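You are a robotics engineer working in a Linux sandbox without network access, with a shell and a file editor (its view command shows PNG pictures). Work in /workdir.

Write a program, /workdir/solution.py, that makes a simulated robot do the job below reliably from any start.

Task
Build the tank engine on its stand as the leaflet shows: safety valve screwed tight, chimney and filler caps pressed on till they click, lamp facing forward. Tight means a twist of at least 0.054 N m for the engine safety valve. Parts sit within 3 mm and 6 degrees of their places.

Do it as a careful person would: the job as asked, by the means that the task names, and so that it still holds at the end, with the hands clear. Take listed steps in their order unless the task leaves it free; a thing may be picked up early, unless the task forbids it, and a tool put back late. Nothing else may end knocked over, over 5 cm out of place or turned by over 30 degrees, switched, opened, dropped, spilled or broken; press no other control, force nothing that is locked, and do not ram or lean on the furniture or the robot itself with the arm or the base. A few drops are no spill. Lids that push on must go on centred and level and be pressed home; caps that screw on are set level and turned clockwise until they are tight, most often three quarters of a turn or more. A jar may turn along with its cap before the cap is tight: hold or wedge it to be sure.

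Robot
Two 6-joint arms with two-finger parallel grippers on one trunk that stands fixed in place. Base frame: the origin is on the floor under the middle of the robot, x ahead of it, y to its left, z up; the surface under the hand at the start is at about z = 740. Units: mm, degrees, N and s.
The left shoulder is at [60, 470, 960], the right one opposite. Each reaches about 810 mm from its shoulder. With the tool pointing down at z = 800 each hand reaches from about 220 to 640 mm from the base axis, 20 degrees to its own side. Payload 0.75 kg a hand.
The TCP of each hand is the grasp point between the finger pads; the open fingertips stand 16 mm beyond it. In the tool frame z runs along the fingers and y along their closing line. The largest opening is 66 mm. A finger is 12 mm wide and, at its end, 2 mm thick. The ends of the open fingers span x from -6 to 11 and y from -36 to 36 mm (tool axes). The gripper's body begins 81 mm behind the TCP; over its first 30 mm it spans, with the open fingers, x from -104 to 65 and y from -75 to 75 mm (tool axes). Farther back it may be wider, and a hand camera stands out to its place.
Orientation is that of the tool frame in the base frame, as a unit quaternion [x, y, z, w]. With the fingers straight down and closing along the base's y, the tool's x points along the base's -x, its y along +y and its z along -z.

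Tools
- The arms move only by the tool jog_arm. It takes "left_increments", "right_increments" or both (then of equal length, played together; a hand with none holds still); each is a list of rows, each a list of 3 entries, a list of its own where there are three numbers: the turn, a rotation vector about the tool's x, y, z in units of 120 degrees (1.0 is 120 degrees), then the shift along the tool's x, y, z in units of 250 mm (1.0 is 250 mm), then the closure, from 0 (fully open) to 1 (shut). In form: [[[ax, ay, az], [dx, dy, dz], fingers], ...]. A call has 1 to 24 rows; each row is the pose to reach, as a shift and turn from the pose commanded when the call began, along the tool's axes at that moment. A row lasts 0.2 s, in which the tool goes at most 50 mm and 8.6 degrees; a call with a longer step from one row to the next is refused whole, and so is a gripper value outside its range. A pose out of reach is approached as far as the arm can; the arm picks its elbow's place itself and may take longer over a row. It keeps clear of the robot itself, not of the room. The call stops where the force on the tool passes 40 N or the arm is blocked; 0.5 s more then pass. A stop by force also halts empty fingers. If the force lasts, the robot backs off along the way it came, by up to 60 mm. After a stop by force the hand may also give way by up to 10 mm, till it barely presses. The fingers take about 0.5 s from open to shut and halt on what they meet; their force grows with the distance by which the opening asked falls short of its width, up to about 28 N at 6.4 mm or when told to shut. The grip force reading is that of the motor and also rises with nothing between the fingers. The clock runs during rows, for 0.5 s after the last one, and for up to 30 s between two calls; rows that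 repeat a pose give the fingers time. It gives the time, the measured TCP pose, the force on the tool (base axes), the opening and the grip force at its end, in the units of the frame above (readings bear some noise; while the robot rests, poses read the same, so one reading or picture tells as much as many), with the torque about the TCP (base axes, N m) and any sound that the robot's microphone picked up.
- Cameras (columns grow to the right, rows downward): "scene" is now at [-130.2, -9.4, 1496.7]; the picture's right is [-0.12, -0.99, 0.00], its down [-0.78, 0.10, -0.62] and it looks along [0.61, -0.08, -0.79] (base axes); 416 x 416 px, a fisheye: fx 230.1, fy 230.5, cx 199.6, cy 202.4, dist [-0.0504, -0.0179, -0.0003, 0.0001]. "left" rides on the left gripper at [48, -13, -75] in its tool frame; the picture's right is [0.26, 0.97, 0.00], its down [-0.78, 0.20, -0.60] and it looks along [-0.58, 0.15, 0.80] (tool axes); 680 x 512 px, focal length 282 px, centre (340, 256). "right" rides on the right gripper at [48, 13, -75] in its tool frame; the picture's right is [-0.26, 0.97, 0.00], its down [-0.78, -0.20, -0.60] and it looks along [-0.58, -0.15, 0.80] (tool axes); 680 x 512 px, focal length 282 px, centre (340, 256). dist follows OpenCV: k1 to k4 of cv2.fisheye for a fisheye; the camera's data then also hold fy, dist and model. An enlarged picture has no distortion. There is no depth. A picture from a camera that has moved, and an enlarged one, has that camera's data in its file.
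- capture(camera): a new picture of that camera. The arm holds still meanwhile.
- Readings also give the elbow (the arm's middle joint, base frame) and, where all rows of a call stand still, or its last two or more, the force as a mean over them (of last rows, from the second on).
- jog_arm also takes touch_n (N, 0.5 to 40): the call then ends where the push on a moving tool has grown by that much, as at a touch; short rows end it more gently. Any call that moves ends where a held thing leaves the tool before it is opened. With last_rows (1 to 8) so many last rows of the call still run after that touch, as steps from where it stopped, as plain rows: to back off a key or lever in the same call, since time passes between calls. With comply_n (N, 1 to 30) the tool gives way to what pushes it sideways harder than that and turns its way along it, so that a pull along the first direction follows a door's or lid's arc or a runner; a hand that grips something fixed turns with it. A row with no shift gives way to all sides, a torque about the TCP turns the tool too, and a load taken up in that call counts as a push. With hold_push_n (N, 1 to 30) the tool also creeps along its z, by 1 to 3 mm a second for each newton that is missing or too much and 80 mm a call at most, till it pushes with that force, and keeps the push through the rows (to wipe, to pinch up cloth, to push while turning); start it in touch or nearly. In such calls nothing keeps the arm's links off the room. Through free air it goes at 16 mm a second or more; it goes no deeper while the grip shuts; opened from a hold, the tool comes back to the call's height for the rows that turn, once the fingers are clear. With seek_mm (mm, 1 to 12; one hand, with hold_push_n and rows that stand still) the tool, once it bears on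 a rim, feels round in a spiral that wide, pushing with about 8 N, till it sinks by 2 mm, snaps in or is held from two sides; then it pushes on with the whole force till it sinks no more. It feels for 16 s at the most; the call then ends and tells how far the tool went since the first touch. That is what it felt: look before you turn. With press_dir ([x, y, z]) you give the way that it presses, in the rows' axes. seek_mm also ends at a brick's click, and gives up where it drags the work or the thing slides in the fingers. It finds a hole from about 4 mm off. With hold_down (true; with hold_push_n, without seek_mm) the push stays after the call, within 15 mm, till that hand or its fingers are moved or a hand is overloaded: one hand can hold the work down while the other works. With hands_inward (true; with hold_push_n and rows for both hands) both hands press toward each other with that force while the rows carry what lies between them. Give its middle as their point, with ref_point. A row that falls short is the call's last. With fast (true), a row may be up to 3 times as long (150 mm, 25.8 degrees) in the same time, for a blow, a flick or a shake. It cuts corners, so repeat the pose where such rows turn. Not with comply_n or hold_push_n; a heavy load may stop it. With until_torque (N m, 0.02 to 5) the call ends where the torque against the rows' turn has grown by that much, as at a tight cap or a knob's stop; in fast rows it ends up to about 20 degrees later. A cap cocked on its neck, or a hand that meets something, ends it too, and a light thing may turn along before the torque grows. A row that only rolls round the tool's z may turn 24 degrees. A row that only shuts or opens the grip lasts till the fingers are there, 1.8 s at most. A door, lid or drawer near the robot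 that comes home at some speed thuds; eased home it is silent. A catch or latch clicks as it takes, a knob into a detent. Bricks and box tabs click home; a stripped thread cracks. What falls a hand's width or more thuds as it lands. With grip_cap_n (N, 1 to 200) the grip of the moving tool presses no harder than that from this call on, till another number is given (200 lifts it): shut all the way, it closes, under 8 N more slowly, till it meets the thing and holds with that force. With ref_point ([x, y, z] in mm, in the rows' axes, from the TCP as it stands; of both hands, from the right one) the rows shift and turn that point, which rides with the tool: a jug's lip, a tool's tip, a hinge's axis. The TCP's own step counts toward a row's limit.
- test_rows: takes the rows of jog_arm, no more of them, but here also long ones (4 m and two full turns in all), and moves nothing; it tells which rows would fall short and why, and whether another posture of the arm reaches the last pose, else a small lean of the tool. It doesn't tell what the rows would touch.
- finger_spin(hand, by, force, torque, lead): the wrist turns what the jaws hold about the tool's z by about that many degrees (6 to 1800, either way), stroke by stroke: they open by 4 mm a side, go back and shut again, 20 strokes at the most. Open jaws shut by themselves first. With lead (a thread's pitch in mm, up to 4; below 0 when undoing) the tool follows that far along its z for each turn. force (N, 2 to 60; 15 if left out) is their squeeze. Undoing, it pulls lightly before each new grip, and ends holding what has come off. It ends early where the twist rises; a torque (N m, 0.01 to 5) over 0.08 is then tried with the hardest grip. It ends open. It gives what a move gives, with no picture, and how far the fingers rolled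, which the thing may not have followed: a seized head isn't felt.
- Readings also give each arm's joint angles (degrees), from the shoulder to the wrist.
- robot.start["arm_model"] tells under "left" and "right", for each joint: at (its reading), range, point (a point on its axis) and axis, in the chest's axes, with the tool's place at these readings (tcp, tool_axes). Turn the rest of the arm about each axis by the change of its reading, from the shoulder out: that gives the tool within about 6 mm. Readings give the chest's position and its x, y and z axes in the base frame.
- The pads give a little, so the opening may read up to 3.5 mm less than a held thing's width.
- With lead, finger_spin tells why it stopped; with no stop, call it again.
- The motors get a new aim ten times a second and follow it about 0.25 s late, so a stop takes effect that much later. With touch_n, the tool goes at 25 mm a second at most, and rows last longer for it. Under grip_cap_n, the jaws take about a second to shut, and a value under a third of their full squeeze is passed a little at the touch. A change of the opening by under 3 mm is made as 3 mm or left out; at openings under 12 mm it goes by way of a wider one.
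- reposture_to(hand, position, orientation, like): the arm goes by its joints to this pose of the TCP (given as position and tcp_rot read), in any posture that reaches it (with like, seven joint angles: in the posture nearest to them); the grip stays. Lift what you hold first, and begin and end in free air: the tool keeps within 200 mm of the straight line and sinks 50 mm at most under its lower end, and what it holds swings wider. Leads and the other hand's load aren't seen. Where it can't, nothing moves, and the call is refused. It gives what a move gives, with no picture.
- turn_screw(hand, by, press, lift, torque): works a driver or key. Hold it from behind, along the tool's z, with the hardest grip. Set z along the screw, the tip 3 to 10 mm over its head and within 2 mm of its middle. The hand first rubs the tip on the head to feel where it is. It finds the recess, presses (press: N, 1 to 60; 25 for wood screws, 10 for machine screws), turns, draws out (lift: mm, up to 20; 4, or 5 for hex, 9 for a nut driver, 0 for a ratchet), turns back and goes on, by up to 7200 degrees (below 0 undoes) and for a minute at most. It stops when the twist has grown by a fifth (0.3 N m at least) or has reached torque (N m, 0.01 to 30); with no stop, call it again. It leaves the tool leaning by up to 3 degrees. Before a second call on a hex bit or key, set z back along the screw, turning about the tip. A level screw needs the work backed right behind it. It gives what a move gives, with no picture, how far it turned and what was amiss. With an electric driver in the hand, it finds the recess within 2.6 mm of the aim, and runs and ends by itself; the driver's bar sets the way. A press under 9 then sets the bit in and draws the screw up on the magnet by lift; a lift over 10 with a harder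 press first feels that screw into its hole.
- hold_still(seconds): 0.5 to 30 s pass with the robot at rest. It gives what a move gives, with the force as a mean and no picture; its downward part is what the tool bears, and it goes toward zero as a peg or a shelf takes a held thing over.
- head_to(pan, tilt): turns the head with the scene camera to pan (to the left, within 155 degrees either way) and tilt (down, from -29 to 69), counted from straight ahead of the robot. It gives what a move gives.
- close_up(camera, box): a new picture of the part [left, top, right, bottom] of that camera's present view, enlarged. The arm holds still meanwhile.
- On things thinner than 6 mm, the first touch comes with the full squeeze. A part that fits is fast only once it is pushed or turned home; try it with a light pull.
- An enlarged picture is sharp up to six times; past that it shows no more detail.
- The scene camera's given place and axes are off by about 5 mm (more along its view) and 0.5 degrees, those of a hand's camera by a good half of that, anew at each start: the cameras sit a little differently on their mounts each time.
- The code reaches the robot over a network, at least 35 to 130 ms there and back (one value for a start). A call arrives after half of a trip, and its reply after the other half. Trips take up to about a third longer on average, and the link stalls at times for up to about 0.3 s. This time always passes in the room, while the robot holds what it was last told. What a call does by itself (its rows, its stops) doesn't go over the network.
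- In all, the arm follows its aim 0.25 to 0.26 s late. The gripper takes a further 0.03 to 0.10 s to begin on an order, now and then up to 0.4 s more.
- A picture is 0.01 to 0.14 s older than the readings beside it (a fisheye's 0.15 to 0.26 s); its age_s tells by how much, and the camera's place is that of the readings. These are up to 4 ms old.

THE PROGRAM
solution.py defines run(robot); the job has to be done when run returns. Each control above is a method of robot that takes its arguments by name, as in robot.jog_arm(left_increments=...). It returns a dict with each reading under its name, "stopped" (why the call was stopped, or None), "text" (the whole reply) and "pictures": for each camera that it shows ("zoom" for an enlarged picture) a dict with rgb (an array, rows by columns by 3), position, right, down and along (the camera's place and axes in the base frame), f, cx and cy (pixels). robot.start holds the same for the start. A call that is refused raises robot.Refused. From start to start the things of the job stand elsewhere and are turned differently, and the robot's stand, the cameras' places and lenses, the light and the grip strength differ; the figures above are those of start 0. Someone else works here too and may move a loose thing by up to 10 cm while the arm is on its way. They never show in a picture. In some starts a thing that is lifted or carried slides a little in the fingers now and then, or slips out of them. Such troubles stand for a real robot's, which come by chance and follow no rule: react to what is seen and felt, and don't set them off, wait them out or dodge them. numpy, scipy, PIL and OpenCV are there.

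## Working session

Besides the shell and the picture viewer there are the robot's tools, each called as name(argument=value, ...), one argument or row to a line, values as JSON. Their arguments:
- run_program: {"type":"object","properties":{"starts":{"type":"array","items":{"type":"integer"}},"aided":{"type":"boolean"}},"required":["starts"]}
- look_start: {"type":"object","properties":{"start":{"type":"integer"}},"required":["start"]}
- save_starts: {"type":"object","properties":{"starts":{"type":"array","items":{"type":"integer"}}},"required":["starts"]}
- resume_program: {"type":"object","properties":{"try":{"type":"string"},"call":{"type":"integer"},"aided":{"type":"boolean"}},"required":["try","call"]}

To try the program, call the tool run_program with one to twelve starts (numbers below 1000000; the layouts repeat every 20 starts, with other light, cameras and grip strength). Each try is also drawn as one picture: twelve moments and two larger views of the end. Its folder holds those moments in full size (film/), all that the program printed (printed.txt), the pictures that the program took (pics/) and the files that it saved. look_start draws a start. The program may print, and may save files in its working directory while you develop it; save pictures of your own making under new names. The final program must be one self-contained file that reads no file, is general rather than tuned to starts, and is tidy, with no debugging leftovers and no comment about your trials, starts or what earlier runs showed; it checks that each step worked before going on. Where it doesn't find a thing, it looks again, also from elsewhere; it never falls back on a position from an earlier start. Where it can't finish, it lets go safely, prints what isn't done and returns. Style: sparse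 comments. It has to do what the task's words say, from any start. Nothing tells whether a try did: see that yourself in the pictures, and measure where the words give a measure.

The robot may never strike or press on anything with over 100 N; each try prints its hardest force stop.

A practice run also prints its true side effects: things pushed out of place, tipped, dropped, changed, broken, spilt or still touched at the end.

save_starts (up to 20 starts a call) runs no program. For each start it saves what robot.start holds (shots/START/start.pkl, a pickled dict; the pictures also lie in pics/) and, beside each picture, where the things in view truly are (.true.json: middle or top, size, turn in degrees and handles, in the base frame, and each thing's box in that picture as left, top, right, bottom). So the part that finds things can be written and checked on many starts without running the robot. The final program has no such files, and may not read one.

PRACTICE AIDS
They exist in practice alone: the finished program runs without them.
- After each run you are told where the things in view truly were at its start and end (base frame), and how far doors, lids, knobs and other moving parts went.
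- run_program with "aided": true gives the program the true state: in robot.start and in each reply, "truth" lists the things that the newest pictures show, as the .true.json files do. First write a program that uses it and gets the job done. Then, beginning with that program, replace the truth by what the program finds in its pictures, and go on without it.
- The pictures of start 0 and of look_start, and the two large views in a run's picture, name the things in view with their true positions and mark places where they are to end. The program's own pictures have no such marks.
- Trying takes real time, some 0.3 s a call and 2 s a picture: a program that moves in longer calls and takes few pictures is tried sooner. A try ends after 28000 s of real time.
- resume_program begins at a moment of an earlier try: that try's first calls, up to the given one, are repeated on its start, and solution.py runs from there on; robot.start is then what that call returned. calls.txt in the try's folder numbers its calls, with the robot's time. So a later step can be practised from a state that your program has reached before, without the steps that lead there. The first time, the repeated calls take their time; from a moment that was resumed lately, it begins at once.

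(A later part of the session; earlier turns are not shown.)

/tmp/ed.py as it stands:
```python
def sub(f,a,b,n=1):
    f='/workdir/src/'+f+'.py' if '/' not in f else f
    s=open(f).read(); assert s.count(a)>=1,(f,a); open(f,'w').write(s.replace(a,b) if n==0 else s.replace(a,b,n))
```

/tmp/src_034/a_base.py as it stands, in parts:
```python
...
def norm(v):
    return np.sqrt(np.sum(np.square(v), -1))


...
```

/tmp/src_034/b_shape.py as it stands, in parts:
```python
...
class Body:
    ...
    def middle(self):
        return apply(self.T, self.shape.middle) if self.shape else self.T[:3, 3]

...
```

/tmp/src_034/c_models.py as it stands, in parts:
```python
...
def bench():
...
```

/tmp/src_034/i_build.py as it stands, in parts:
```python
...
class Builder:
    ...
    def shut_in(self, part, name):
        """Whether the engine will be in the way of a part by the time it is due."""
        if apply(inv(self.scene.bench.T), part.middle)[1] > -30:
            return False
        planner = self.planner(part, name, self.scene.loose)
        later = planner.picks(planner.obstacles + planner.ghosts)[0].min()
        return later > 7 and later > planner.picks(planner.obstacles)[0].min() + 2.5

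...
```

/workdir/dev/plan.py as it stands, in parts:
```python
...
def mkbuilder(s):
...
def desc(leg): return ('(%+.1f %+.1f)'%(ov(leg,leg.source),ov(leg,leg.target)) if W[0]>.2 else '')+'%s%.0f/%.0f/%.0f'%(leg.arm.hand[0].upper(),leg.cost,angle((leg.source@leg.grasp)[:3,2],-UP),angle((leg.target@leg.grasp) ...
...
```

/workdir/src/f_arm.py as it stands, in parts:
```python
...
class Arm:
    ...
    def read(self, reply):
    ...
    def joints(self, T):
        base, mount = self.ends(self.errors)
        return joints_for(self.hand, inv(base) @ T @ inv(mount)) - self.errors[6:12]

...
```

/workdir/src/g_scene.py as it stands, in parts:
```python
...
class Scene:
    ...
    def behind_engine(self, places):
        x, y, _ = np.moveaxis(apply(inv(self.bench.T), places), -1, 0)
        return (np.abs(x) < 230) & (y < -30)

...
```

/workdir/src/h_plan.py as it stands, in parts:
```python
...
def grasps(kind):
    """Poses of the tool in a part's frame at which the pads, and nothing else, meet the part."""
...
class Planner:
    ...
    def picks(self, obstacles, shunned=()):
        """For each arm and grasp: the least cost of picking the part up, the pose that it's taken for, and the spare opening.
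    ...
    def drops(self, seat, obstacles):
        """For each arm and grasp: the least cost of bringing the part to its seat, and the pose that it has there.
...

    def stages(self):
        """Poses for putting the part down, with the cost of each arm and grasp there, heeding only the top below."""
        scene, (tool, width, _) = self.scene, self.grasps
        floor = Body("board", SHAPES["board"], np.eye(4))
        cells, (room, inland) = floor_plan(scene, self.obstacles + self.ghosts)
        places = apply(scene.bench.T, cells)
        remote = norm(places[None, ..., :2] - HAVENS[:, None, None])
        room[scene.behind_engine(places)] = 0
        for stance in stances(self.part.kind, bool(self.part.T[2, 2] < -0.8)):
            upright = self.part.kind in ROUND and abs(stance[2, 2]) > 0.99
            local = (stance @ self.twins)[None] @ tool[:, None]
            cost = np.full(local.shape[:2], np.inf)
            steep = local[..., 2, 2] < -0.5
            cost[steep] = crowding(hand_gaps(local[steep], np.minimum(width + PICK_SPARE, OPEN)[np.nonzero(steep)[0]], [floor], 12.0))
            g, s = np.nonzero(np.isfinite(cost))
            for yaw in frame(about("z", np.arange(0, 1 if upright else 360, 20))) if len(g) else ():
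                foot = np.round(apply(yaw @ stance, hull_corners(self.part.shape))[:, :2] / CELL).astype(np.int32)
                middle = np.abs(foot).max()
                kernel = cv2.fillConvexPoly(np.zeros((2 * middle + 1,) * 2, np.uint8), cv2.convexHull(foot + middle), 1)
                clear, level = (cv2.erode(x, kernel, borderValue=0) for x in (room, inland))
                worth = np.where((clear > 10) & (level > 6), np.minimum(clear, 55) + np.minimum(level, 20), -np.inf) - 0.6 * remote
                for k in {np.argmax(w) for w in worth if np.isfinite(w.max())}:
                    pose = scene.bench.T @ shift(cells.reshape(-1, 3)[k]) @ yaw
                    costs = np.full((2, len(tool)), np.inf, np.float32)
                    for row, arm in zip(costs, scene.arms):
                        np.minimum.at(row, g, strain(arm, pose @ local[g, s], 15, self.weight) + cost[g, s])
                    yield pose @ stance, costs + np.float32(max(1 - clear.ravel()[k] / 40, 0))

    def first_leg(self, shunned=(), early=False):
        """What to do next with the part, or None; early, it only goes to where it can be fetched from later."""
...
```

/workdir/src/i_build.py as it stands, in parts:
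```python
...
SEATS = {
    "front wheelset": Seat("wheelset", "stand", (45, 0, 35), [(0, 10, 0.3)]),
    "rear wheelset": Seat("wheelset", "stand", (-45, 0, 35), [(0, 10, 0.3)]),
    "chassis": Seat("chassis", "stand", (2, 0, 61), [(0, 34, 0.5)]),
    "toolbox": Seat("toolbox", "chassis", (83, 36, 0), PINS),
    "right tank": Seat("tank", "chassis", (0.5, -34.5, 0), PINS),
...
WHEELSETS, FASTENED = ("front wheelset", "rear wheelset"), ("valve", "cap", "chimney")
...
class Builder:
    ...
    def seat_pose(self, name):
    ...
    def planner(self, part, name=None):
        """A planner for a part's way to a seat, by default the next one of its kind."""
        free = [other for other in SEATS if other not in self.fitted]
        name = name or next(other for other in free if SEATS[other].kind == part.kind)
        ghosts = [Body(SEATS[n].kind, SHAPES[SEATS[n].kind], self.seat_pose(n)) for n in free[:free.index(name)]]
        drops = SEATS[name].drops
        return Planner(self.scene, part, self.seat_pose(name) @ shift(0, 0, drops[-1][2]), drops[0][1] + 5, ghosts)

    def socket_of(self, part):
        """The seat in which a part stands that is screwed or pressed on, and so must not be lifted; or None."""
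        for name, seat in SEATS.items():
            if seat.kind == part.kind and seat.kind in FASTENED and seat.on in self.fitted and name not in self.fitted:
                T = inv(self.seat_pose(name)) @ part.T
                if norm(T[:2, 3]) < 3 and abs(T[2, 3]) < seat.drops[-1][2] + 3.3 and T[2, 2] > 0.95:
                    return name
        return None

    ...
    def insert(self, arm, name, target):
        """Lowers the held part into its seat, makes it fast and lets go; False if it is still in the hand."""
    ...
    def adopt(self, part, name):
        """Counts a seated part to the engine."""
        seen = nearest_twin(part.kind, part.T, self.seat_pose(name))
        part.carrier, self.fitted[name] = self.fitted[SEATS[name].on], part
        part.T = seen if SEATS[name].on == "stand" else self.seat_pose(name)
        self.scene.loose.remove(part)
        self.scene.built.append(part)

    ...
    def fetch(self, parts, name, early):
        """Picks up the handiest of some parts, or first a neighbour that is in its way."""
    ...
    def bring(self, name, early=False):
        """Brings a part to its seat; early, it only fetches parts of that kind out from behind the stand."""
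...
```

```bash
cd /workdir; cat src/g_scene.py; cat dev/why.py; cat dev/full.py; cat dev/pack.py
```

```text
from f_arm import *


# ---------------------------------------------------------------- room for the hand

def hand_skin():
    """Points of a shut hand, how far each goes with half the opening, and the radius that covers the gaps between them."""
    (tip, root), points, radii = SHAPES["finger"].corners[:16].reshape(2, 8, 3)[:, ::2], [], []
    for share in (0, 0.04, 0.09, 0.15, 0.22, 0.3, 0.39, 0.49, 0.6, 0.72, 0.85, 1):
        a, b, c, d = tip + share * (root - tip)
        points += [between(a, c, 4), between(c, d, 1 + int(3 * share)), between(d, b, 4), between(b, a, 1 + int(3 * share))]
        radii += [1.5 * share] * sum(map(len, points[-4:]))
    knuckle = SHAPES["finger"].skin(120)[0]
    points = np.vstack(points + [knuckle[knuckle[:, 2] < -42]])
    radii = np.r_[radii, np.full(len(points) - len(radii), 4)]
    body, normals = SHAPES["palm"].skin(420)[:2]
    body = np.vstack([body[normals[:, 2] > -0.5], SHAPES["palm"].corners])
    return (np.vstack([points, points * [1, -1, 1], body]), np.repeat([1, -1, 0], [len(points), len(points), len(body)]),
            np.r_[radii, radii, np.full(len(body), 5)])


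HAND_POINTS, HAND_SIDES, HAND_RADII = hand_skin()


def hand_points(T, opening):
    """For each tool pose and opening, the points of the hand."""
    R = T[:, :3, :3]
    apart = (R[:, :, 1] * np.reshape(opening, (-1, 1)) / 2)[:, None] * HAND_SIDES[:, None]
    return HAND_POINTS @ np.swapaxes(R, 1, 2) + apart + T[:, None, :3, 3]


def gaps(points, radii, bodies, within=16.0):
    """For each set of balls, how far it stays from the bodies."""
    points, least, reach = np.ascontiguousarray(np.moveaxis(points, -1, 0), np.float32), np.full(len(points), within), within + 5
    low, high = points.min(2).T, points.max(2).T
    for body in sorted(bodies, key=lambda body: norm(body.middle - points[:, :, 0].sum(1) / max(len(least), 1))):
        corners = np.float32(apply(body.T, hull_corners(body.shape)))
        a, b = corners.min(0) - reach, corners.max(0) + reach
        near = np.flatnonzero(np.all((low < b) & (high > a), 1) & (least > -3))
        x, y, z = points[:, near]
        sets, nth = np.nonzero((z < b[2]) & (x > a[0]) & (x < b[0]) & (y > a[1]) & (y < b[1]))
        depth = body.shape.depth(apply(inv(body.T), points[:, near[sets], nth].T), reach)
        np.minimum.at(least, near[sets], depth - (0 if body.kind in ("table", "board") else radii[nth]))
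    return least


def hand_gaps(T, opening, bodies, within=16.0):
    opening = np.broadcast_to(opening, len(T))
    return np.concatenate([np.zeros(0)] + [gaps(hand_points(T[i:i + 200], opening[i:i + 200]), HAND_RADII, bodies, within)
                                           for i in range(0, len(T), 200)])


def part_points(shape, T):
    points = np.vstack([shape.skin(500)[0], hull_corners(shape)[::1 + len(hull_corners(shape)) // 60]])
    return points @ np.swapaxes(T[:, :3, :3], 1, 2) + T[:, None, :3, 3]


def part_gaps(shape, T, bodies, within=16.0):
    points = part_points(shape, T)
    return gaps(points, np.zeros(points.shape[1]), bodies, within)


# ---------------------------------------------------------------- what is where

SURE, LIKELY = 0.7, 0.56
PAD = np.array([2.8, 0, 12.5])
FLAT_SIDED = ("toolbox", "tank", "bunker")


def doubtful(part):
    return part.carrier is None and len(part.sights) < (3 if part.rivals else 1)


class Scene:
    """The things on the table and the arms among them.

    A loose part has the sights along which a hand has seen it, and rivals: other poses that it may have, in its own
    frame, each with the evidence that it lacks."""

    def __init__(self, robot):
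        self.robot, self.arms = robot, [Arm(robot, hand) for hand in HANDS]
        self.bench = self.table = self.leaflet = self.head = self.last_loss = None
        self.floors, self.loose, self.built = [], [], []

    def things(self, *but):
        """All that can hide something."""
        return [body for body in (self.bench, self.table, self.leaflet, *self.built, *self.loose) if body not in but]

    def obstacles(self, *but):
        held = [arm.load for arm in self.arms]
        return [body for body in (*self.floors, self.leaflet, *self.built, *self.loose) if body not in (*but, *held)]

    def missing(self):
        kinds = [part.kind for part in self.loose + self.built]
        return [kind for kind, count in KIT.items() for _ in range(count - kinds.count(kind))]

    def forget(self, part):
        self.loose.remove(part)
        self.last_loss = part.middle

    def over_engine(self, places):
        x, y, z = apply(inv(self.bench.T), places).T
        return (np.abs(x) < 130) & (np.abs(y) < 50) & (z > 40)

    def behind_engine(self, places):
        x, y, _ = np.moveaxis(apply(inv(self.bench.T), places), -1, 0)
        return (np.abs(x) < 230) & (y < -30)

    def grounds(self, part):
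        """What a part lies on, where that is known."""
        return [] if self.built and self.over_engine(part.middle) else [self.bench, self.table]

    # ---- moving about

    def room(self, arm, T):
        """How far a hand and its load stay from all else at some poses."""
        gap = hand_gaps(T, max(arm.opening, arm.width), self.obstacles())
        return np.minimum(gap, part_gaps(arm.load.shape, T @ arm.load.local, self.obstacles())) if arm.load else gap

    def route(self, arm, goal):
        """A joint path to a pose: up, across at the lowest level that is free, and down."""
        start = arm.pose(arm.intent)
        across = arm.pose(np.vstack([arm.intent, between(arm.intent, arm.joints(goal), 40)]))
        lowest = hand_points(across, OPEN)[..., 2].min(1)
        if arm.load:
            lowest = np.minimum(lowest, part_points(arm.load.shape, across @ arm.load.local)[..., 2].min(1))
        needed = np.repeat(np.insert(np.minimum(self.room(arm, across[[0, -1]]), 4), 1, 13.5) - 1.5, [6, 21, 6])
        found = []
        for slant in (0, 1):
            for level in self.bench.T[2, 3] + np.array([25, 50, 80, 110, 150, 190, 230, 290]):
                ways = UP + slant * across[:, :3, 2] * [1, 1, 0] / np.minimum(across[:, 2:3, 2], -0.7)
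                raised = frame(p=np.maximum(level - lowest, 0)[:, None] * ways) @ across
                poses = np.vstack([straight(start, raised[0], 12), raised, straight(raised[-1], goal, 12)])
                reach = np.interp(np.arange(65), [0, 12, 52, 64], [603, 594, 594, 603])
                path = np.clip(arm.joints(arm.within_reach(poses, reach)), Q_LOW - 8, Q_HIGH + 4)
                found.append(((self.room(arm, arm.pose(path[::2])) - needed).min(), path))
                if found[-1][0] > 0:
                    return path
        spare, path = max(found, key=lambda f: f[0])
        if spare < -3:
            raise Setback("there is no free way for the hand")
        return path

    def relieve(self, arm):
        """Lifts a load that is too much for the shoulder by the elbow, and swings it inward before the shoulder follows."""
        hand, q = arm.hand, arm.intent
        R, wrist = forward(hand, q)[:3, :3], chain(hand, np.r_[q[:2], min(q[2], 23), q[3:]])[2][3]
        turns = RANDOM.normal(0, 1, (600, 3)) * np.linspace(0, 40, 600)[:, None]
        swung = joints_for(hand, frame(rot(turns) @ R, wrist) @ shift(0, 0, WRIST))
        cost = norm(turns) / 40 + 4 * np.maximum(overload(hand, swung, arm.payload), 0) + np.abs(swung - q).max(1) / 100
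        cost[joint_room(swung + [0, -5, 20, 0, 0, 0]) < 0] += 100
        paths = [np.vstack([between(swung[0], swung[i], 8), between(swung[i], swung[i] + [0, -20, 22, 0, 0, 0], 8)])
                 for i in np.argsort(cost)[:60]]
        wanted = min(self.room(arm, arm.pose(swung[:1]))[0], 12) - 2
        path = max(paths, key=lambda path: min(self.room(arm, arm.pose(path)).min(), wanted))
        arm.follow(between(q, swung[0], 8), pace=8)
        arm.follow(path, pace=20)

    def lift(self, arm, goal):
        if arm.overloaded:
            self.relieve(arm)
        else:
            arm.move(goal, pace=8)

    def steady(self, arm):
        """Has an arm that was stopped rise clear and get in step again."""
        if not arm.in_step:
            if self.bench and not arm.overloaded:
                arm.slide(arm.short_of(arm.within_reach(shift(0, 0, 45) @ arm.tool.T, 596), PAD), pace=10)
            arm.get_in_step()

    def park(self, arm):
        self.steady(arm)
        q = joints_for(arm.hand, frame(DOWN, SHOULDER[arm.hand] * [1, 1.15, 1] + [280, 0, 70]))
        if norm(q - arm.q) > 8:
            arm.follow(self.route(arm, arm.pose(q)) if self.bench else between(arm.intent, q, 40))

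    def travel(self, arm, goal):
        self.park(next(other for other in self.arms if other is not arm))
        self.steady(arm)
        if arm.overloaded:
            self.relieve(arm)
        arm.follow(self.route(arm, arm.within_reach(goal, 600)))

    def peer(self, aim, distance=140, toward=None, arms=None, count=4000):
        """Takes a hand, and returns it, to where its camera sees a body well: along a direction or else aslant and anew."""
        points = apply(aim.T, aim.shape.skin(40)[0]) if aim.shape else aim.middle[None]
        distance += 1.2 * aim.shape.radius if aim.shape else 0
        R = about("z", RANDOM.uniform(0, 360, count)) @ rot(RANDOM.normal(0, 21, (count, 3)) * [1, 1, 0]) @ DOWN
        away = RANDOM.uniform(1, 2.2, count)
        rays = unit(RANDOM.uniform([-0.3, -0.6, 1], [0.3, -0.3, 1], (count, 3))) * distance * away[:, None]
        found = []
        for arm in arms or self.arms:
            T = frame(R, aim.middle - np.einsum("nij,nj->ni", R, apply(arm.camera.local, rays)))
            q, eyes = arm.joints(T), (T @ arm.camera.local)[:, :3, 3]
            sights = aim.middle - eyes
            cost = np.abs(q - arm.q).max(1) / 60 + 2 * away + np.where(joint_room(q) > 6, 0, np.inf)
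            cost += np.abs(angle(sights, -UP) - 38) / 12 if toward is None else angle(sights, toward) / 8
            for seen in aim.sights[-3:]:
                cost += 5 * np.maximum(1 - angle(sights, seen) / 50, 0)
            best = np.argsort(cost)[:200]
            best = best[np.isfinite(cost[best]) & (hand_gaps(T[best], arm.opening, self.obstacles(), 25.0) > 20)]
            found += [(cost[i] - 6 * in_sight(eyes[i], points, self.things(aim), 5).mean(), arm, T[i]) for i in best[:30]]
        if not found:
            raise Setback(f"no hand gets a view of the {aim.kind}")
        _, arm, goal = min(found, key=lambda f: f[0])
        self.travel(arm, goal)
        return arm

    # ---- the head's camera

    def overview(self):
        """The whole table, joined from enlarged pictures, with the arms out of the way."""
        for arm in self.arms:
            self.park(arm)
        if self.head is None:
            self.robot.head_to(pan=0, tilt=50)
        picture = self.robot.capture(camera="scene")["pictures"]["scene"]
        given = Camera(pose_of(picture))
        area = np.stack(np.meshgrid(np.arange(230, 830, 20), np.arange(-690, 600, 20), [740, 830]), -1).reshape(-1, 3)
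        flat = apply(inv(given.T), area)
        flat = flat[:, :2] / flat[:, 2:]
        slant = np.arctan(norm(flat))
        bent = slant * np.polyval([*picture.get("dist", [])[::-1], 1], slant ** 2)
        pixels = unit(flat) * bent[:, None] * picture["f"] + [picture["cx"], picture["cy"]]
        tiles = []
        for cell in np.unique((pixels - pixels.min(0)) // 64, axis=0):
            corner = np.clip(pixels.min(0) + 64 * cell - 3, 0, np.array(picture["rgb"].shape[1::-1]) - 70).astype(int)
            zoom = self.robot.close_up(camera="scene", box=[*corner.tolist(), *(corner + 70).tolist()])["pictures"]["zoom"]
            tiles.append(view_of(zoom, Camera(pose_of(zoom))))
        view = mosaic(tiles, given, 1100, flat.min(0), flat.max(0))
        view.screens = [Body("shroud", SHAPES["shroud"], arm.tool.T) for arm in self.arms]
        view.camera = self.head = self.head or given
        return view

    def find_fixtures(self):
        for _ in range(3):
            self.head = None
            view = self.overview()
            self.bench = find_bench(view, 749)
            if self.bench:
                self.table = Body("table", SHAPES["table"], self.bench.T)
                self.floors = [self.table] + [Body(kind, SHAPES[kind], self.bench.T) for kind in ("board", "fixtures")]
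                self.floors.append(Body("platform", SHAPES["platform"], np.eye(4)))
                self.leaflet = find_leaflet(Canvas(view, [self.bench, self.table], 4), self.bench)
                return view
        raise Setback("the stand isn't in sight")

    def search(self, canvas, kind, others, centre, reach):
        """The likeliest poses of a part within reach of a centre, on the table or on the engine."""
        def on_table(places):
            x, y, _ = apply(inv(self.bench.T), places).T
            return (norm(places - centre) < reach) & (np.abs(x) < 630) & (y < 250) & (y > -420)

        def on_engine(places):
            return (norm(places - centre) < reach) & self.over_engine(places)

        level = self.bench.T[2, 3]
        found = search(canvas, kind, others, [self.bench, self.table], level - 4, on_table)
        for height in (61, 90, 119) if len(self.built) > 2 else ():
            found += search(canvas, kind, others, [], level + height, on_engine, 2)
        return ranked(found)

    def find_parts(self, view, step, reach=np.inf):
        """Searches a picture for the parts whose places aren't known; returns those that it finds."""
        canvas, count = Canvas(view, self.things(), step), len(self.loose)
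        for kind in self.missing():
            found = self.search(canvas, kind, self.things(), view.eye, reach)
            if found and found[0][0].match > LIKELY and found[0][0].share > 0.55 and found[0][0].total > 0:
                part = found[0][1]
                poses = [other.T for _, other in found[1:4] if norm(other.middle - part.middle) < 25] + look_alikes(part)
                part.rivals = [(0, inv(part.T) @ T) for T in poses]
                self.loose.append(part)
                canvas.add(part)
        return self.loose[count:]

    # ---- the hands' cameras

    def look(self, arm, fingers=False):
        """A picture from a hand, whose true pose is then learnt from the bench and the engine in it."""
        view = arm.view()
        if fingers:
            arm.find_fingers(view)
        self.locate(arm, view)
        return view.frozen()

    def locate(self, arm, view):
        tool, spread = arm.tool, arm.doubt()
        blur = np.sqrt(np.trace(spread[:3, :3])) + 3 * np.sqrt(np.trace(spread[3:, 3:]))
        marks = [self.bench] + [part for part in self.built if part.shape.radius > 40]
        free = {tool: spread} | {part: leeway(0.3, 0.2) for part in marks if part.kind == "chassis"}
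        start, others = {body: body.local for body in free}, self.things(*marks)
        if blur > 6:
            large, found = marks + [part for part in self.loose if part.shape.radius > 25], []
            for attempt in range(10):
                tool.local = start[tool]
                nudge(tool, 0.8 * bool(attempt) * RANDOM.multivariate_normal(np.zeros(6), spread))
                fit([view], large, {tool: 4 * spread}, (), np.geomspace(1.5 * blur, 2.5, 4), 100, start)
                found.append((edge_support([view], large, []), tool.local))
                if found[-1][0] > 0.66:
                    break
            tool.local = max(found, key=lambda f: f[0])[1]
            spreads = fit([view], marks, free, others, (4, 2, 1.2), 400, start)
        else:
            spreads = fit([view], marks, free, others, (3 + 1.5 * blur, 2, 1.2), 400, start, guesses=400)
        if edge_support([view], marks, others) > 0.5:
            arm.learn(spreads[tool])
            balance_by_board(view, self.bench, self.things(self.bench))
        else:
            for body, local in start.items():
                body.local = local

    def calibrate(self, arm):
        """Learns an arm's errors from views of the bench, and its camera's place from its fingers in them."""
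        side = np.sign(SHOULDER[arm.hand][1])
        middle = self.bench.T[:3, 3] + [-40, 0, 0]
        for opening, out, toward in ((50, 230, (1, -0.5, -1.6)), (28, 120, (0, -1, -1.3)), (12, 200, (0.5, 0.6, -1.6))):
            arm.opening, spot = opening, shift(middle + [0, side * (out + max(0, -side * middle[1])), 0])
            with suppress(Setback):
                self.look(self.peer(Body("bench", None, spot), 240, np.multiply(toward, [1, side, 1]), [arm]), fingers=True)

    def confirm(self, arm, view, part):
        """Fits a loose part to a hand's view, weighing its rivals and, if it matches badly, all around; False if it's gone."""
        others, near = self.things(part), arm.close_up(view, part)

        def weigh(handicap, T):
            proof, body = polish(near, part.at(T), others, self.grounds(part.at(T)))
            return proof._replace(total=proof.total - handicap), body

        found = ranked([weigh(handicap, part.T @ D) for handicap, D in [(0, np.eye(4))] + part.rivals])
        if found[0][0].match < SURE:
            canvas = Canvas(view, others, 1 if part.shape.radius < 30 else 2)
            wider = self.search(canvas, part.kind, others, part.middle, 130 + part.shape.radius)
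            if wider and wider[0][0].match > 0.5:
                fresh = wider[0][1]
                near = arm.close_up(view, fresh) if norm(fresh.middle - part.middle) > 6 else near
                found = ranked(found + [weigh(6, T) for T in [body.T for _, body in wider[:3]] + look_alikes(fresh)])
        proof, best = found[0]
        stayed = alike(part.kind, best.T, part.T, 5, 10)
        if proof.match < (0.45 if stayed and part.sights else LIKELY):
            self.forget(part)
            return False
        part.T = nearest_twin(part.kind, best.T, part.T)
        part.sights = part.sights[0 if stayed else -1:] + [best.middle - view.eye]
        part.rivals = [(proof.total - other.total, inv(part.T) @ body.T) for other, body in found[1:4]
                       if proof.total - other.total < np.clip(0.15 * proof.total, 12, 40) and norm(body.middle - best.middle) < 25]
        return True

    def inspect(self, arm, aim):
        """Looks with a hand at its aim, at the other parts in doubt that show well, and for missing ones."""
        view = self.look(arm)
        for part in list(self.loose):
            sight = part.middle - view.eye
            telling = norm(sight) < 230 + 3 * part.shape.radius and all(angle(sight, seen) > 25 for seen in part.sights)
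            if part is aim or doubtful(part) and telling and view.shows(part, self.things(part)) > 0.8:
                self.confirm(arm, view, part)
        for part in self.find_parts(view, 1, 450) if self.missing() else ():
            self.confirm(arm, view, part)

    def survey(self, kinds):
        """Has a near look at each part in doubt, and at all the table while one of some kinds is missing."""
        spots = list(apply(self.bench.T, [(x * s, y, 0) for y, s in ((-130, 1), (110, -1)) for x in range(-480, 481, 240)]))
        if self.last_loss is not None:
            spots = sorted(spots + [self.last_loss] * 2, key=lambda spot: norm(spot - self.last_loss))
        spots, seen = [Body("table", None, shift(spot)) for spot in spots], []
        spots = spots[:2] + [None] + spots[2:]
        for _ in range(60):
            parts, wanting = [part for part in self.loose if doubtful(part)], set(kinds) & set(self.missing())
            if not parts and not (wanting and spots):
                break
            aim = max(parts, key=lambda part: part.middle[1]) if parts else spots.pop(0)
            if aim is None:
                self.find_parts(self.overview(), 2)
                continue
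            try:
                aim.sights = aim.sights if parts else seen[-1:]
                arm = self.peer(aim, 140 if parts else 220)
                seen.append(aim.middle - arm.camera.middle)
                self.inspect(arm, aim)
            except Setback:
                aim.sights.append(-UP)

    def look_at_load(self, arm):
        """Learns how the held part sits in the fingers; False if that is other than thought, or can't be made out."""
        part, view = arm.load, self.look(arm)
        near, others, axes, start = arm.close_up(view, part), self.things(part), arm.tool.T[:3, :3], part.T
        skew, pad = 0.25 if part.kind in FLAT_SIDED else 1.5, apply(arm.tool.T, PAD)
        fit([near], [part], {part: leeway([1, 0.5, 1], [skew, 4, skew], axes)}, others, (3, 1.5, 1))
        total, match, _ = np.max([evidence([near], part.at(T), others) for T in (start, part.T)], 0)
        turns = (0, -12, 12, -28, 28, -45, 45, -65, 65, -90, 90)[:0 if match > SURE else 5 if match > 0.4 else None]
        tries = [(part.T @ D, 0) for _, D in part.rivals]
        tries += [(shift(0, 0, -slide) @ turned(start, rot(turn * axes[:, 1]), pad), match + 0.05) for turn in turns for slide in (0, 6)]
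        total += np.clip(0.1 * total, 10, 40)
        for T, needed in tries:
            other = part.at(T)
            fit([near], [other], {other: leeway([3, 0.7, 3], [skew, 10, skew], axes)}, others, (7, 3.5, 2, 1), 150)
            proof = evidence([near], other, others)
            if proof.total > total and proof.match > max(needed, LIKELY):
                part.T, part.rivals, total, match = other.T, [], proof.total, proof.match
        if part.kind == "lamp":
            spin([near], part, others, 180, 20)
            spin([near], part, others, 12, 2)
            back = rotvec((inv(part.T) @ start)[:3, :3])[2]
            part.T = part.T @ frame(about("z", back * (abs(back) < 10)))
        return alike(part.kind, part.T, start, 3, 7) and (match > 0.4 or part.shape.radius < 25)
import sys; sys.path.insert(0,'/workdir/dev')
from replay import *
def state_at(r,s,n):
    F=sorted(glob.glob(rundir(r,s)+'/s/*.pkl')); return restore([f for f in F if int(os.path.basename(f)[:4])<=n][-1])
def why(B,kind,name=None):
    S=B.scene
    for part in [p for p in S.loose if p.kind==kind]:
        P=B.planner(part,name); print(kind,'at',part.middle.round(),'z axis',part.T[:3,2].round(2),'x axis',part.T[:3,0].round(2),'bench',S.bench.T[:3,3].round(),'near',[(o.kind,round(norm(o.middle-part.middle))) for o in S.loose if o is not part and norm(o.middle-part.middle)<130])
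        for tag,obs in (('all',P.obstacles),('no loose',[b for b in P.obstacles if b not in S.loose]),('floors',S.floors)):
            c,poses,sp=P.picks(obs); k,g=np.unravel_index(c.argmin(),c.shape); T=poses[k,g]@P.grasps.tool[g]
            print(' picks',tag,np.isfinite(c).sum(1),'min %.1f'%c.min(),'z',T[:3,2].round(2),'q',S.arms[k].joints(T).round(),'w',P.grasps.width[g])
        c,_=P.drops(P.seat,P.obstacles+P.ghosts); print(' drops',np.isfinite(c).sum(1),c.min(1).round(1)); leg=P.first_leg(); print(' leg',leg and (leg.cost,leg.final,leg.target[:3,3].round(),leg.target[:3,2].round(1)))
if __name__=='__main__':
    for a in sys.argv[1:]:
        r,s,n,kind=a.split(':'); print('==',a); why(state_at(r,s,int(n)),kind)
import sys; sys.path.insert(0,'/workdir/dev')
from hook import *
@experiment(5400)
def run(robot):
    B=G['B']=Builder(install(robot)); LOG.append(G['spy'].texts)
    B.build()
    B.empty_hands()
    for arm in B.scene.arms: B.scene.park(arm)
    print('undone',[n for n in SEATS if n not in B.fitted])
"""python3 dev/pack.py [out]: joins src/*.py into one file"""
import glob,re,sys
text=''
for f in sorted(glob.glob('/workdir/src/[a-i]_*.py')):
    s=open(f).read()
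    s=re.sub(r'^from [a-i]_\w+ import \*\n','',s,flags=re.M)
    text+=s.rstrip('\n')+'\n'
text=re.sub(r'\n{4,}','\n\n\n',text)
open(sys.argv[1] if len(sys.argv)>1 else '/workdir/solution.py','w').write(text)
print(len(text.split('\n')),'lines',len(text),'bytes')
```

```bash
cd /workdir; cat > /tmp/l14.py <<'E'
import sys; sys.path.insert(0,'/workdir/dev')
from plan import *
import importlib.util
B=mkbuilder(14); S=B.scene
def why(B,kind,name=None):
    S=B.scene
    for part in [p for p in S.loose if p.kind==kind]:
        P=B.planner(part,name); print(kind,'at',part.middle.round(),'z axis',part.T[:3,2].round(2),'x axis',part.T[:3,0].round(2),'bench',S.bench.T[:3,3].round(),'near',[(o.kind,round(norm(o.middle-part.middle))) for o in S.loose if o is not part and norm(o.middle-part.middle)<130])
        for tag,obs in (('all',P.obstacles),('no loose',[b for b in P.obstacles if b not in S.loose]),('floors',S.floors)):
            c,poses,sp=P.picks(obs); k,g=np.unravel_index(c.argmin(),c.shape); T=poses[k,g]@P.grasps.tool[g]
            print(' picks',tag,np.isfinite(c).sum(1),'min %.1f'%c.min(),'z',T[:3,2].round(2),'q',S.arms[k].joints(T).round(),'w',P.grasps.width[g])
        c,_=P.drops(P.seat,P.obstacles+P.ghosts); print(' drops',np.isfinite(c).sum(1),c.min(1).round(1)); leg=P.first_leg(); print(' leg',leg and (leg.cost,leg.final,leg.target[:3,3].round(),leg.target[:3,2].round(1)))
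for p in S.loose: print(p.kind,p.middle.round(),p.T[:3,2].round(1))
why(B,'lamp')
E
timeout 300 python3 /tmp/l14.py; tail -2 /tmp/p0.txt
```

```text
wheelset [362. 164. 770.] [-0.  0.  1.]
chassis [ 400. -178.  770.] [0. 0. 1.]
tank [460.  95. 767.] [-0. -0.  1.]
smokebox [669. -39. 776.] [-0.  0.  1.]
gas tank [ 700. -518.  765.] [ 0. -0.  1.]
cab [ 585. -380.  791.] [-0. -0.  1.]
bunker [ 405. -505.  769.] [-0.  0.  1.]
roof [ 485. -474.  762.] [-0.  0.  1.]
sand dome [ 337. -470.  760.] [ 0. -0.  1.]
toolbox [ 342. -431.  758.] [-0.  0.  1.]
cap [ 654. -436.  746.] [0. 0. 1.]
wheelset [323.  66. 765.] [ 0.  -0.3  1. ]
tank [497. 219. 763.] [-0.1  0.1  1. ]
boiler [629. 185. 779.] [0.  0.1 1. ]
steam dome [ 356. -575.  757.] [-0.  -0.4  0.9]
valve [564. 123. 757.] [ 1.   0.2 -0. ]
chimney [ 660. -159.  754.] [0.3 0.9 0.1]
lamp [661. -94. 747.] [1. 0. 0.]
cap [ 654. -261.  748.] [-1.  -0.   0.1]
lamp at [661. -94. 747.] z axis [1.   0.02 0.01] x axis [-0.03  0.96  0.26] bench [ 530. -180.  749.] near [('smokebox', 62), ('chimney', 65)]
 picks all [0 7] min 12.7 z [ 0.52  0.25 -0.81] q [  33.   68.   41.   -8.   36. -167.] w 16
 picks no loose [0 7] min 12.7 z [ 0.52  0.25 -0.81] q [  33.   68.   41.   -8.   36. -167.] w 16
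 picks floors [0 7] min 12.7 z [ 0.52  0.25 -0.81] q [  33.   68.   41.   -8.   36. -167.] w 16
 drops [160 419] [1.2 0.4]
 leg (np.float64(37.72374155386598), False, array([ 301., -120.,  747.]), array([ 0., -1., -0.]))
14 [ 530. -180.] 79s [chimney:R11/29/19] [leftfille:R11/18/25] [cab:R5/5/5] [smokebox:(+1.0 -3.2)R20/52/52] [lamp:FAIL] lamp:FAIL
16 [530. -80.] 83s [leftfille:L9/15/15,L11/35/35] [cab:R16/43/55] [safetyval:R11/16/15]
```

```bash
cd /workdir; cat > /tmp/l14b.py <<'E'
exec(open('/tmp/l14.py').read().split("for p in S.loose: print")[0])
def take(part,leg,force=0): B.got=(part,leg); raise Stop
B.take=take
for name,early in [(n,False) for n in WHEELSETS]+[(n,True) for n in list(SEATS)[:2:-1]]:
    kind=SEATS[name].kind
    if kind=='lamp': break
    for n in range(6):
        parts=[p for p in S.loose if p.kind==kind and (not early or S.behind_engine(p.middle))]
        if not parts: break
        try: B.fetch(parts,name,early)
        except Stop: part,leg=B.got
        part.T=leg.target; print(name,part.kind,desc(leg),part.middle.round())
        if leg.final: break
    if not early: part.T=B.seat_pose(name); B.adopt(part,name)
why(B,'lamp')
import pickle
pickle.dump([(p.kind,p.T) for p in S.loose],open('/tmp/l14.pkl','wb'))
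part=[p for p in S.loose if p.kind=='lamp'][0]; P=B.planner(part,'lamp')
first,src,sp=P.picks(P.obstacles); last,t=P.drops(P.seat,P.obstacles+P.ghosts)
st=list(P.stages()); print(len(st))
costs=np.float32([c for _,c in st])
ent=(np.float32(first)+costs).min((1,2)); print('entries',np.isfinite(ent).sum())
ex=(costs+np.float32(P.grasps.cost+last)).min((1,2)); print('exits',np.isfinite(ex).sum())
for i in np.argsort(ent)[:30]: print(st[i][0][:3,3].round(),st[i][0][:3,2].round(1),st[i][0][:3,0].round(1),ent[i].round(1),ex[i].round(1))
for k,g in zip(*np.nonzero(np.isfinite(first))): print(k,g,first[k,g].round(1),P.grasps.tool[g][:3,1].round(2),P.grasps.tool[g][:3,2].round(2),sp[k,g])
E
timeout 500 python3 /tmp/l14b.py
```

```text
front wheelset wheelset R1/8/5 [ 530. -135.  784.]
rear wheelset wheelset R5/37/0 [ 530. -225.  784.]
chimney chimney R11/29/19 [ 438. -364.  760.]
left filler cap cap R11/18/25 [ 362. -364.  756.]
cab cab R5/5/5 [ 586. -460.  791.]
smokebox smokebox R20/52/52 [ 399. -406.  784.]
lamp at [661. -94. 747.] z axis [1.   0.02 0.01] x axis [-0.03  0.96  0.26] bench [ 530. -180.  749.] near []
 picks all [0 0] min inf z [1.   0.02 0.01] q [-56.  96.  11. 101.  59. -50.] w 14
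 picks no loose [0 0] min inf z [1.   0.02 0.01] q [-56.  96.  11. 101.  59. -50.] w 14
 picks floors [0 7] min 12.7 z [ 0.52  0.25 -0.81] q [  33.   68.   41.   -8.   36. -167.] w 16
 drops [160 419] [1.2 0.4]
 leg None
720
entries 0
exits 434
[ 414. -324.  749.] [0. 0. 1.] [0. 1. 0.] inf 1.6
[ 534. -372.  749.] [0. 0. 1.] [0. 1. 0.] inf 0.9
[574. 260. 740.] [0. 0. 1.] [0. 1. 0.] inf 2.5
[374. -12. 749.] [0. 0. 1.] [0. 1. 0.] inf 1.2
[386. 128. 749.] [0. 0. 1.] [0. 1. 0.] inf 2.4
[418. 328. 740.] [0. 0. 1.] [0. 1. 0.] inf 2.7
[302.  -8. 740.] [0. 0. 1.] [0. 1. 0.] inf 1.0
[ 302. -132.  740.] [0. 0. 1.] [0. 1. 0.] inf 1.3
[ 534. -372.  749.] [0. 0. 1.] [-0.3  0.9  0. ] inf 0.9
[574. 260. 740.] [0. 0. 1.] [-0.3  0.9  0. ] inf 3.1
[374. -12. 749.] [0. 0. 1.] [-0.3  0.9  0. ] inf 1.1
[386. 128. 749.] [0. 0. 1.] [-0.3  0.9  0. ] inf 2.7
[418. 328. 740.] [0. 0. 1.] [-0.3  0.9  0. ] inf 3.6
[ 422. -320.  749.] [0. 0. 1.] [-0.3  0.9  0. ] inf 1.6
[302.  -8. 740.] [0. 0. 1.] [-0.3  0.9  0. ] inf 0.9
[ 302. -132.  740.] [0. 0. 1.] [-0.3  0.9  0. ] inf 0.9
[ 534. -372.  749.] [0. 0. 1.] [-0.6  0.8  0. ] inf 0.9
[574. 260. 740.] [0. 0. 1.] [-0.6  0.8  0. ] inf 3.6
[374. -12. 749.] [0. 0. 1.] [-0.6  0.8  0. ] inf 1.1
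[386. 128. 749.] [0. 0. 1.] [-0.6  0.8  0. ] inf 3.2
[418. 328. 740.] [0. 0. 1.] [-0.6  0.8  0. ] inf 4.9
[ 422. -320.  749.] [0. 0. 1.] [-0.6  0.8  0. ] inf 1.6
[302.  -8. 740.] [0. 0. 1.] [-0.6  0.8  0. ] inf 0.9
[ 302. -132.  740.] [0. 0. 1.] [-0.6  0.8  0. ] inf 0.9
[ 534. -372.  749.] [0. 0. 1.] [-0.9  0.5  0. ] inf 0.9
[574. 260. 740.] [0. 0. 1.] [-0.9  0.5  0. ] inf 2.9
[374. -12. 749.] [0. 0. 1.] [-0.9  0.5  0. ] inf 1.1
[386. 128. 749.] [0. 0. 1.] [-0.9  0.5  0. ] inf 3.1
[418. 328. 740.] [0. 0. 1.] [-0.9  0.5  0. ] inf 3.3
[ 422. -320.  749.] [0. 0. 1.] [-0.9  0.5  0. ] inf 1.6
```

```bash
cd /workdir; pkill -f dev/plan.py; python3 - <<'E'
import sys; sys.path.insert(0,'/tmp')
from ed import sub
sub('h_plan','''    def stages(self):''','''    def shut_in(self):
        """Whether the wheelsets, once they are on the stand, will make the part much harder to pick up."""
        now, then = (self.picks(self.obstacles + more)[0].min() for more in ([], self.ghosts[:2]))
        return then > now + 3

    def stages(self):''')
sub('i_build','''        for name, seat in SEATS.items():
            if name == "chassis":
                for later in list(SEATS)[:2:-1]:
                    self.bring(later, early=True)
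            for _ in range(2):''','''        urgent = {part.kind for part in scene.loose if scene.behind_engine(part.middle) and self.planner(part).shut_in()}
        for name, seat in SEATS.items():
            for later in list(SEATS)[:2:-1]:
                if name == "chassis" or name == WHEELSETS[0] and SEATS[later].kind in urgent:
                    self.bring(later, early=True)
            for _ in range(2):''')
E
cat > /tmp/urg.py <<'E'
import sys; sys.path.insert(0,'/workdir/dev')
from plan import *
for s in map(int,sys.argv[1:]):
    B=mkbuilder(s); S=B.scene; t0=time.process_time(); out=[]
    for p in S.loose:
        if S.behind_engine(p.middle):
            P=B.planner(p); now,then=(P.picks(P.obstacles+m)[0].min() for m in ([],P.ghosts[:2]))
            out.append('%s %.1f/%.1f%s'%(p.kind,now,then,'!!' if then>now+3 else ''))
    print(s,'%.0fs'%(time.process_time()-t0),out,flush=True)
E
(timeout 400 python3 /tmp/urg.py 0 2 4 6 8 10 12 14 16 18 > /tmp/u0.txt 2>&1 &) ; timeout 400 python3 /tmp/urg.py 1 3 5 7 9 11 13 15 17 19 > /tmp/u1.txt 2>&1; sleep 15; cat /tmp/u0.txt /tmp/u1.txt
```

```text
0 5s ['smokebox 4.3/5.0', 'cab 0.2/0.2', 'lamp 2.8/4.1', 'cap 3.3/3.3', 'chimney 0.9/0.9']
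2 3s ['cab 0.2/0.2', 'lamp inf/inf', 'cap 1.9/1.9']
4 1s ['smokebox 14.8/14.8', 'valve 1.5/1.5', 'chimney 1.0/1.0']
6 4s ['cap 2.2/2.2', 'cap 7.0/7.0', 'gas tank 0.3/0.3', 'smokebox 3.4/3.4', 'chimney 0.6/0.6', 'valve 23.8/23.8']
8 2s ['smokebox 3.9/3.9', 'cab 4.6/4.6', 'valve 0.6/0.6', 'cap 2.5/2.5']
10 5s ['smokebox 0.4/0.4', 'lamp 0.6/0.6', 'cap 1.5/1.5', 'cap 1.8/1.8', 'valve 2.0/2.0', 'chimney 2.0/2.0']
12 8s ['lamp 2.3/2.3', 'cap 18.9/18.9', 'valve 3.3/3.3']
14 2s ['smokebox 13.4/13.8', 'cab 0.2/0.2', 'chimney 2.1/2.1', 'lamp 12.7/inf!!', 'cap 1.3/1.3']
16 3s ['cap 3.4/3.4', 'cap 1.8/1.8', 'cab 4.9/4.9', 'valve 1.4/1.4']
18 1s ['lamp 1.9/1.9', 'cap 2.5/3.3', 'valve 1.3/1.3', 'chimney 1.0/1.0']
1 6s ['lamp 0.4/0.4', 'cap 1.3/1.3', 'cap 1.8/1.8', 'valve 25.8/25.8']
3 3s ['gas tank 1.4/1.4', 'cab 0.2/0.2', 'lamp 2.4/2.4', 'cap 3.3/3.3', 'valve 1.2/1.2', 'chimney 9.4/9.4']
5 3s ['smokebox 0.2/0.2', 'lamp 0.4/0.4', 'cap 1.9/1.9', 'valve 1.1/1.1', 'chimney 2.3/2.3']
7 0s ['cab 0.3/0.3', 'smokebox 9.3/9.3']
9 2s ['lamp 3.3/3.3', 'cap 6.5/17.6!!', 'chimney 3.8/3.8']
11 0s ['valve 4.9/4.9']
13 3s ['cab 0.2/0.2', 'lamp 0.4/0.5', 'cap 12.1/inf!!', 'smokebox 0.4/0.4', 'chimney 4.2/4.7']
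15 1s ['lamp 1.3/1.3', 'valve 1.2/1.2', 'chimney 0.9/0.9']
17 1s ['cap 2.7/2.7', 'valve 12.8/12.8']
19 2s ['cap 1.3/1.3', 'valve 3.7/4.8', 'chimney 1.4/1.4']
```

```bash
cd /workdir; python3 - <<'E'
import sys; sys.path.insert(0,'/tmp')
from ed import sub
sub('h_plan','''        now, then = (self.picks(self.obstacles + more)[0].min() for more in ([], self.ghosts[:2]))
''','''        now, then = (self.picks(self.scene.floors + more)[0].min() for more in ([], self.ghosts[:2]))
''')
s=open('/workdir/dev/plan.py').read()
s=s.replace("""    for name,early in [(n,False) for n in WHEELSETS]+""","""    urgent={p.kind for p in S.loose if S.behind_engine(p.middle) and B.planner(p).shut_in()}; msg.append(str(urgent))
    for name,early in [(n,True) for n in list(SEATS)[:2:-1] if SEATS[n].kind in urgent]+[(n,False) for n in WHEELSETS]+""")
open('/workdir/dev/plan.py','w').write(s)
E
(timeout 400 python3 dev/plan.py 14 9 > /tmp/u0.txt 2>&1 &) ; timeout 400 python3 dev/plan.py 13 2 > /tmp/u1.txt 2>&1; sleep 20; cat /tmp/u0.txt /tmp/u1.txt
```

```text
{'chassis': 132, 'cab': 1418, 'boiler': 4897, 'tank': 2136, 'roof': 998, 'smokebox': 3864, 'bunker': 576, 'gas tank': 216, 'wheelset': 14, 'chimney': 486, 'steam dome': 72, 'toolbox': 432, 'sand dome': 72, 'valve': 444, 'lamp': 6326, 'cap': 888} 4.800467029
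14 [ 530. -180.] 84s {'lamp'} [lamp:R38/36/35] [chimney:R11/29/19] [leftfille:R11/18/25] [cab:R5/5/5] [smokebox:(+1.0 -3.2)R20/52/52]
{'chassis': 132, 'cab': 1418, 'boiler': 4897, 'tank': 2136, 'roof': 998, 'smokebox': 3864, 'bunker': 576, 'gas tank': 216, 'wheelset': 14, 'chimney': 486, 'steam dome': 72, 'toolbox': 432, 'sand dome': 72, 'valve': 444, 'lamp': 6326, 'cap': 888} 4.868407049
13 [480.  70.] 82s set() [chimney:L13/31/19] [leftfille:cab>R6/10/10,R15/45/45] [smokebox:(-0.3 -1.9)L10/14/19] [lamp:L6/10/10]
2 [530.  20.] 41s set() [leftfille:L8/20/20] [cab:R6/10/10] [lamp:R9/35/35]
```

```bash
cd /workdir; pkill -f dev/plan.py; cp dev/full.py solution.py; rm -rf /tmp/src_036; cp -r src /tmp/src_036; df -h /workdir | tail -1; du -sh runs
```

```text
/dev/vda        252G  8.5G   73G  11% /
6.8G	runs
```

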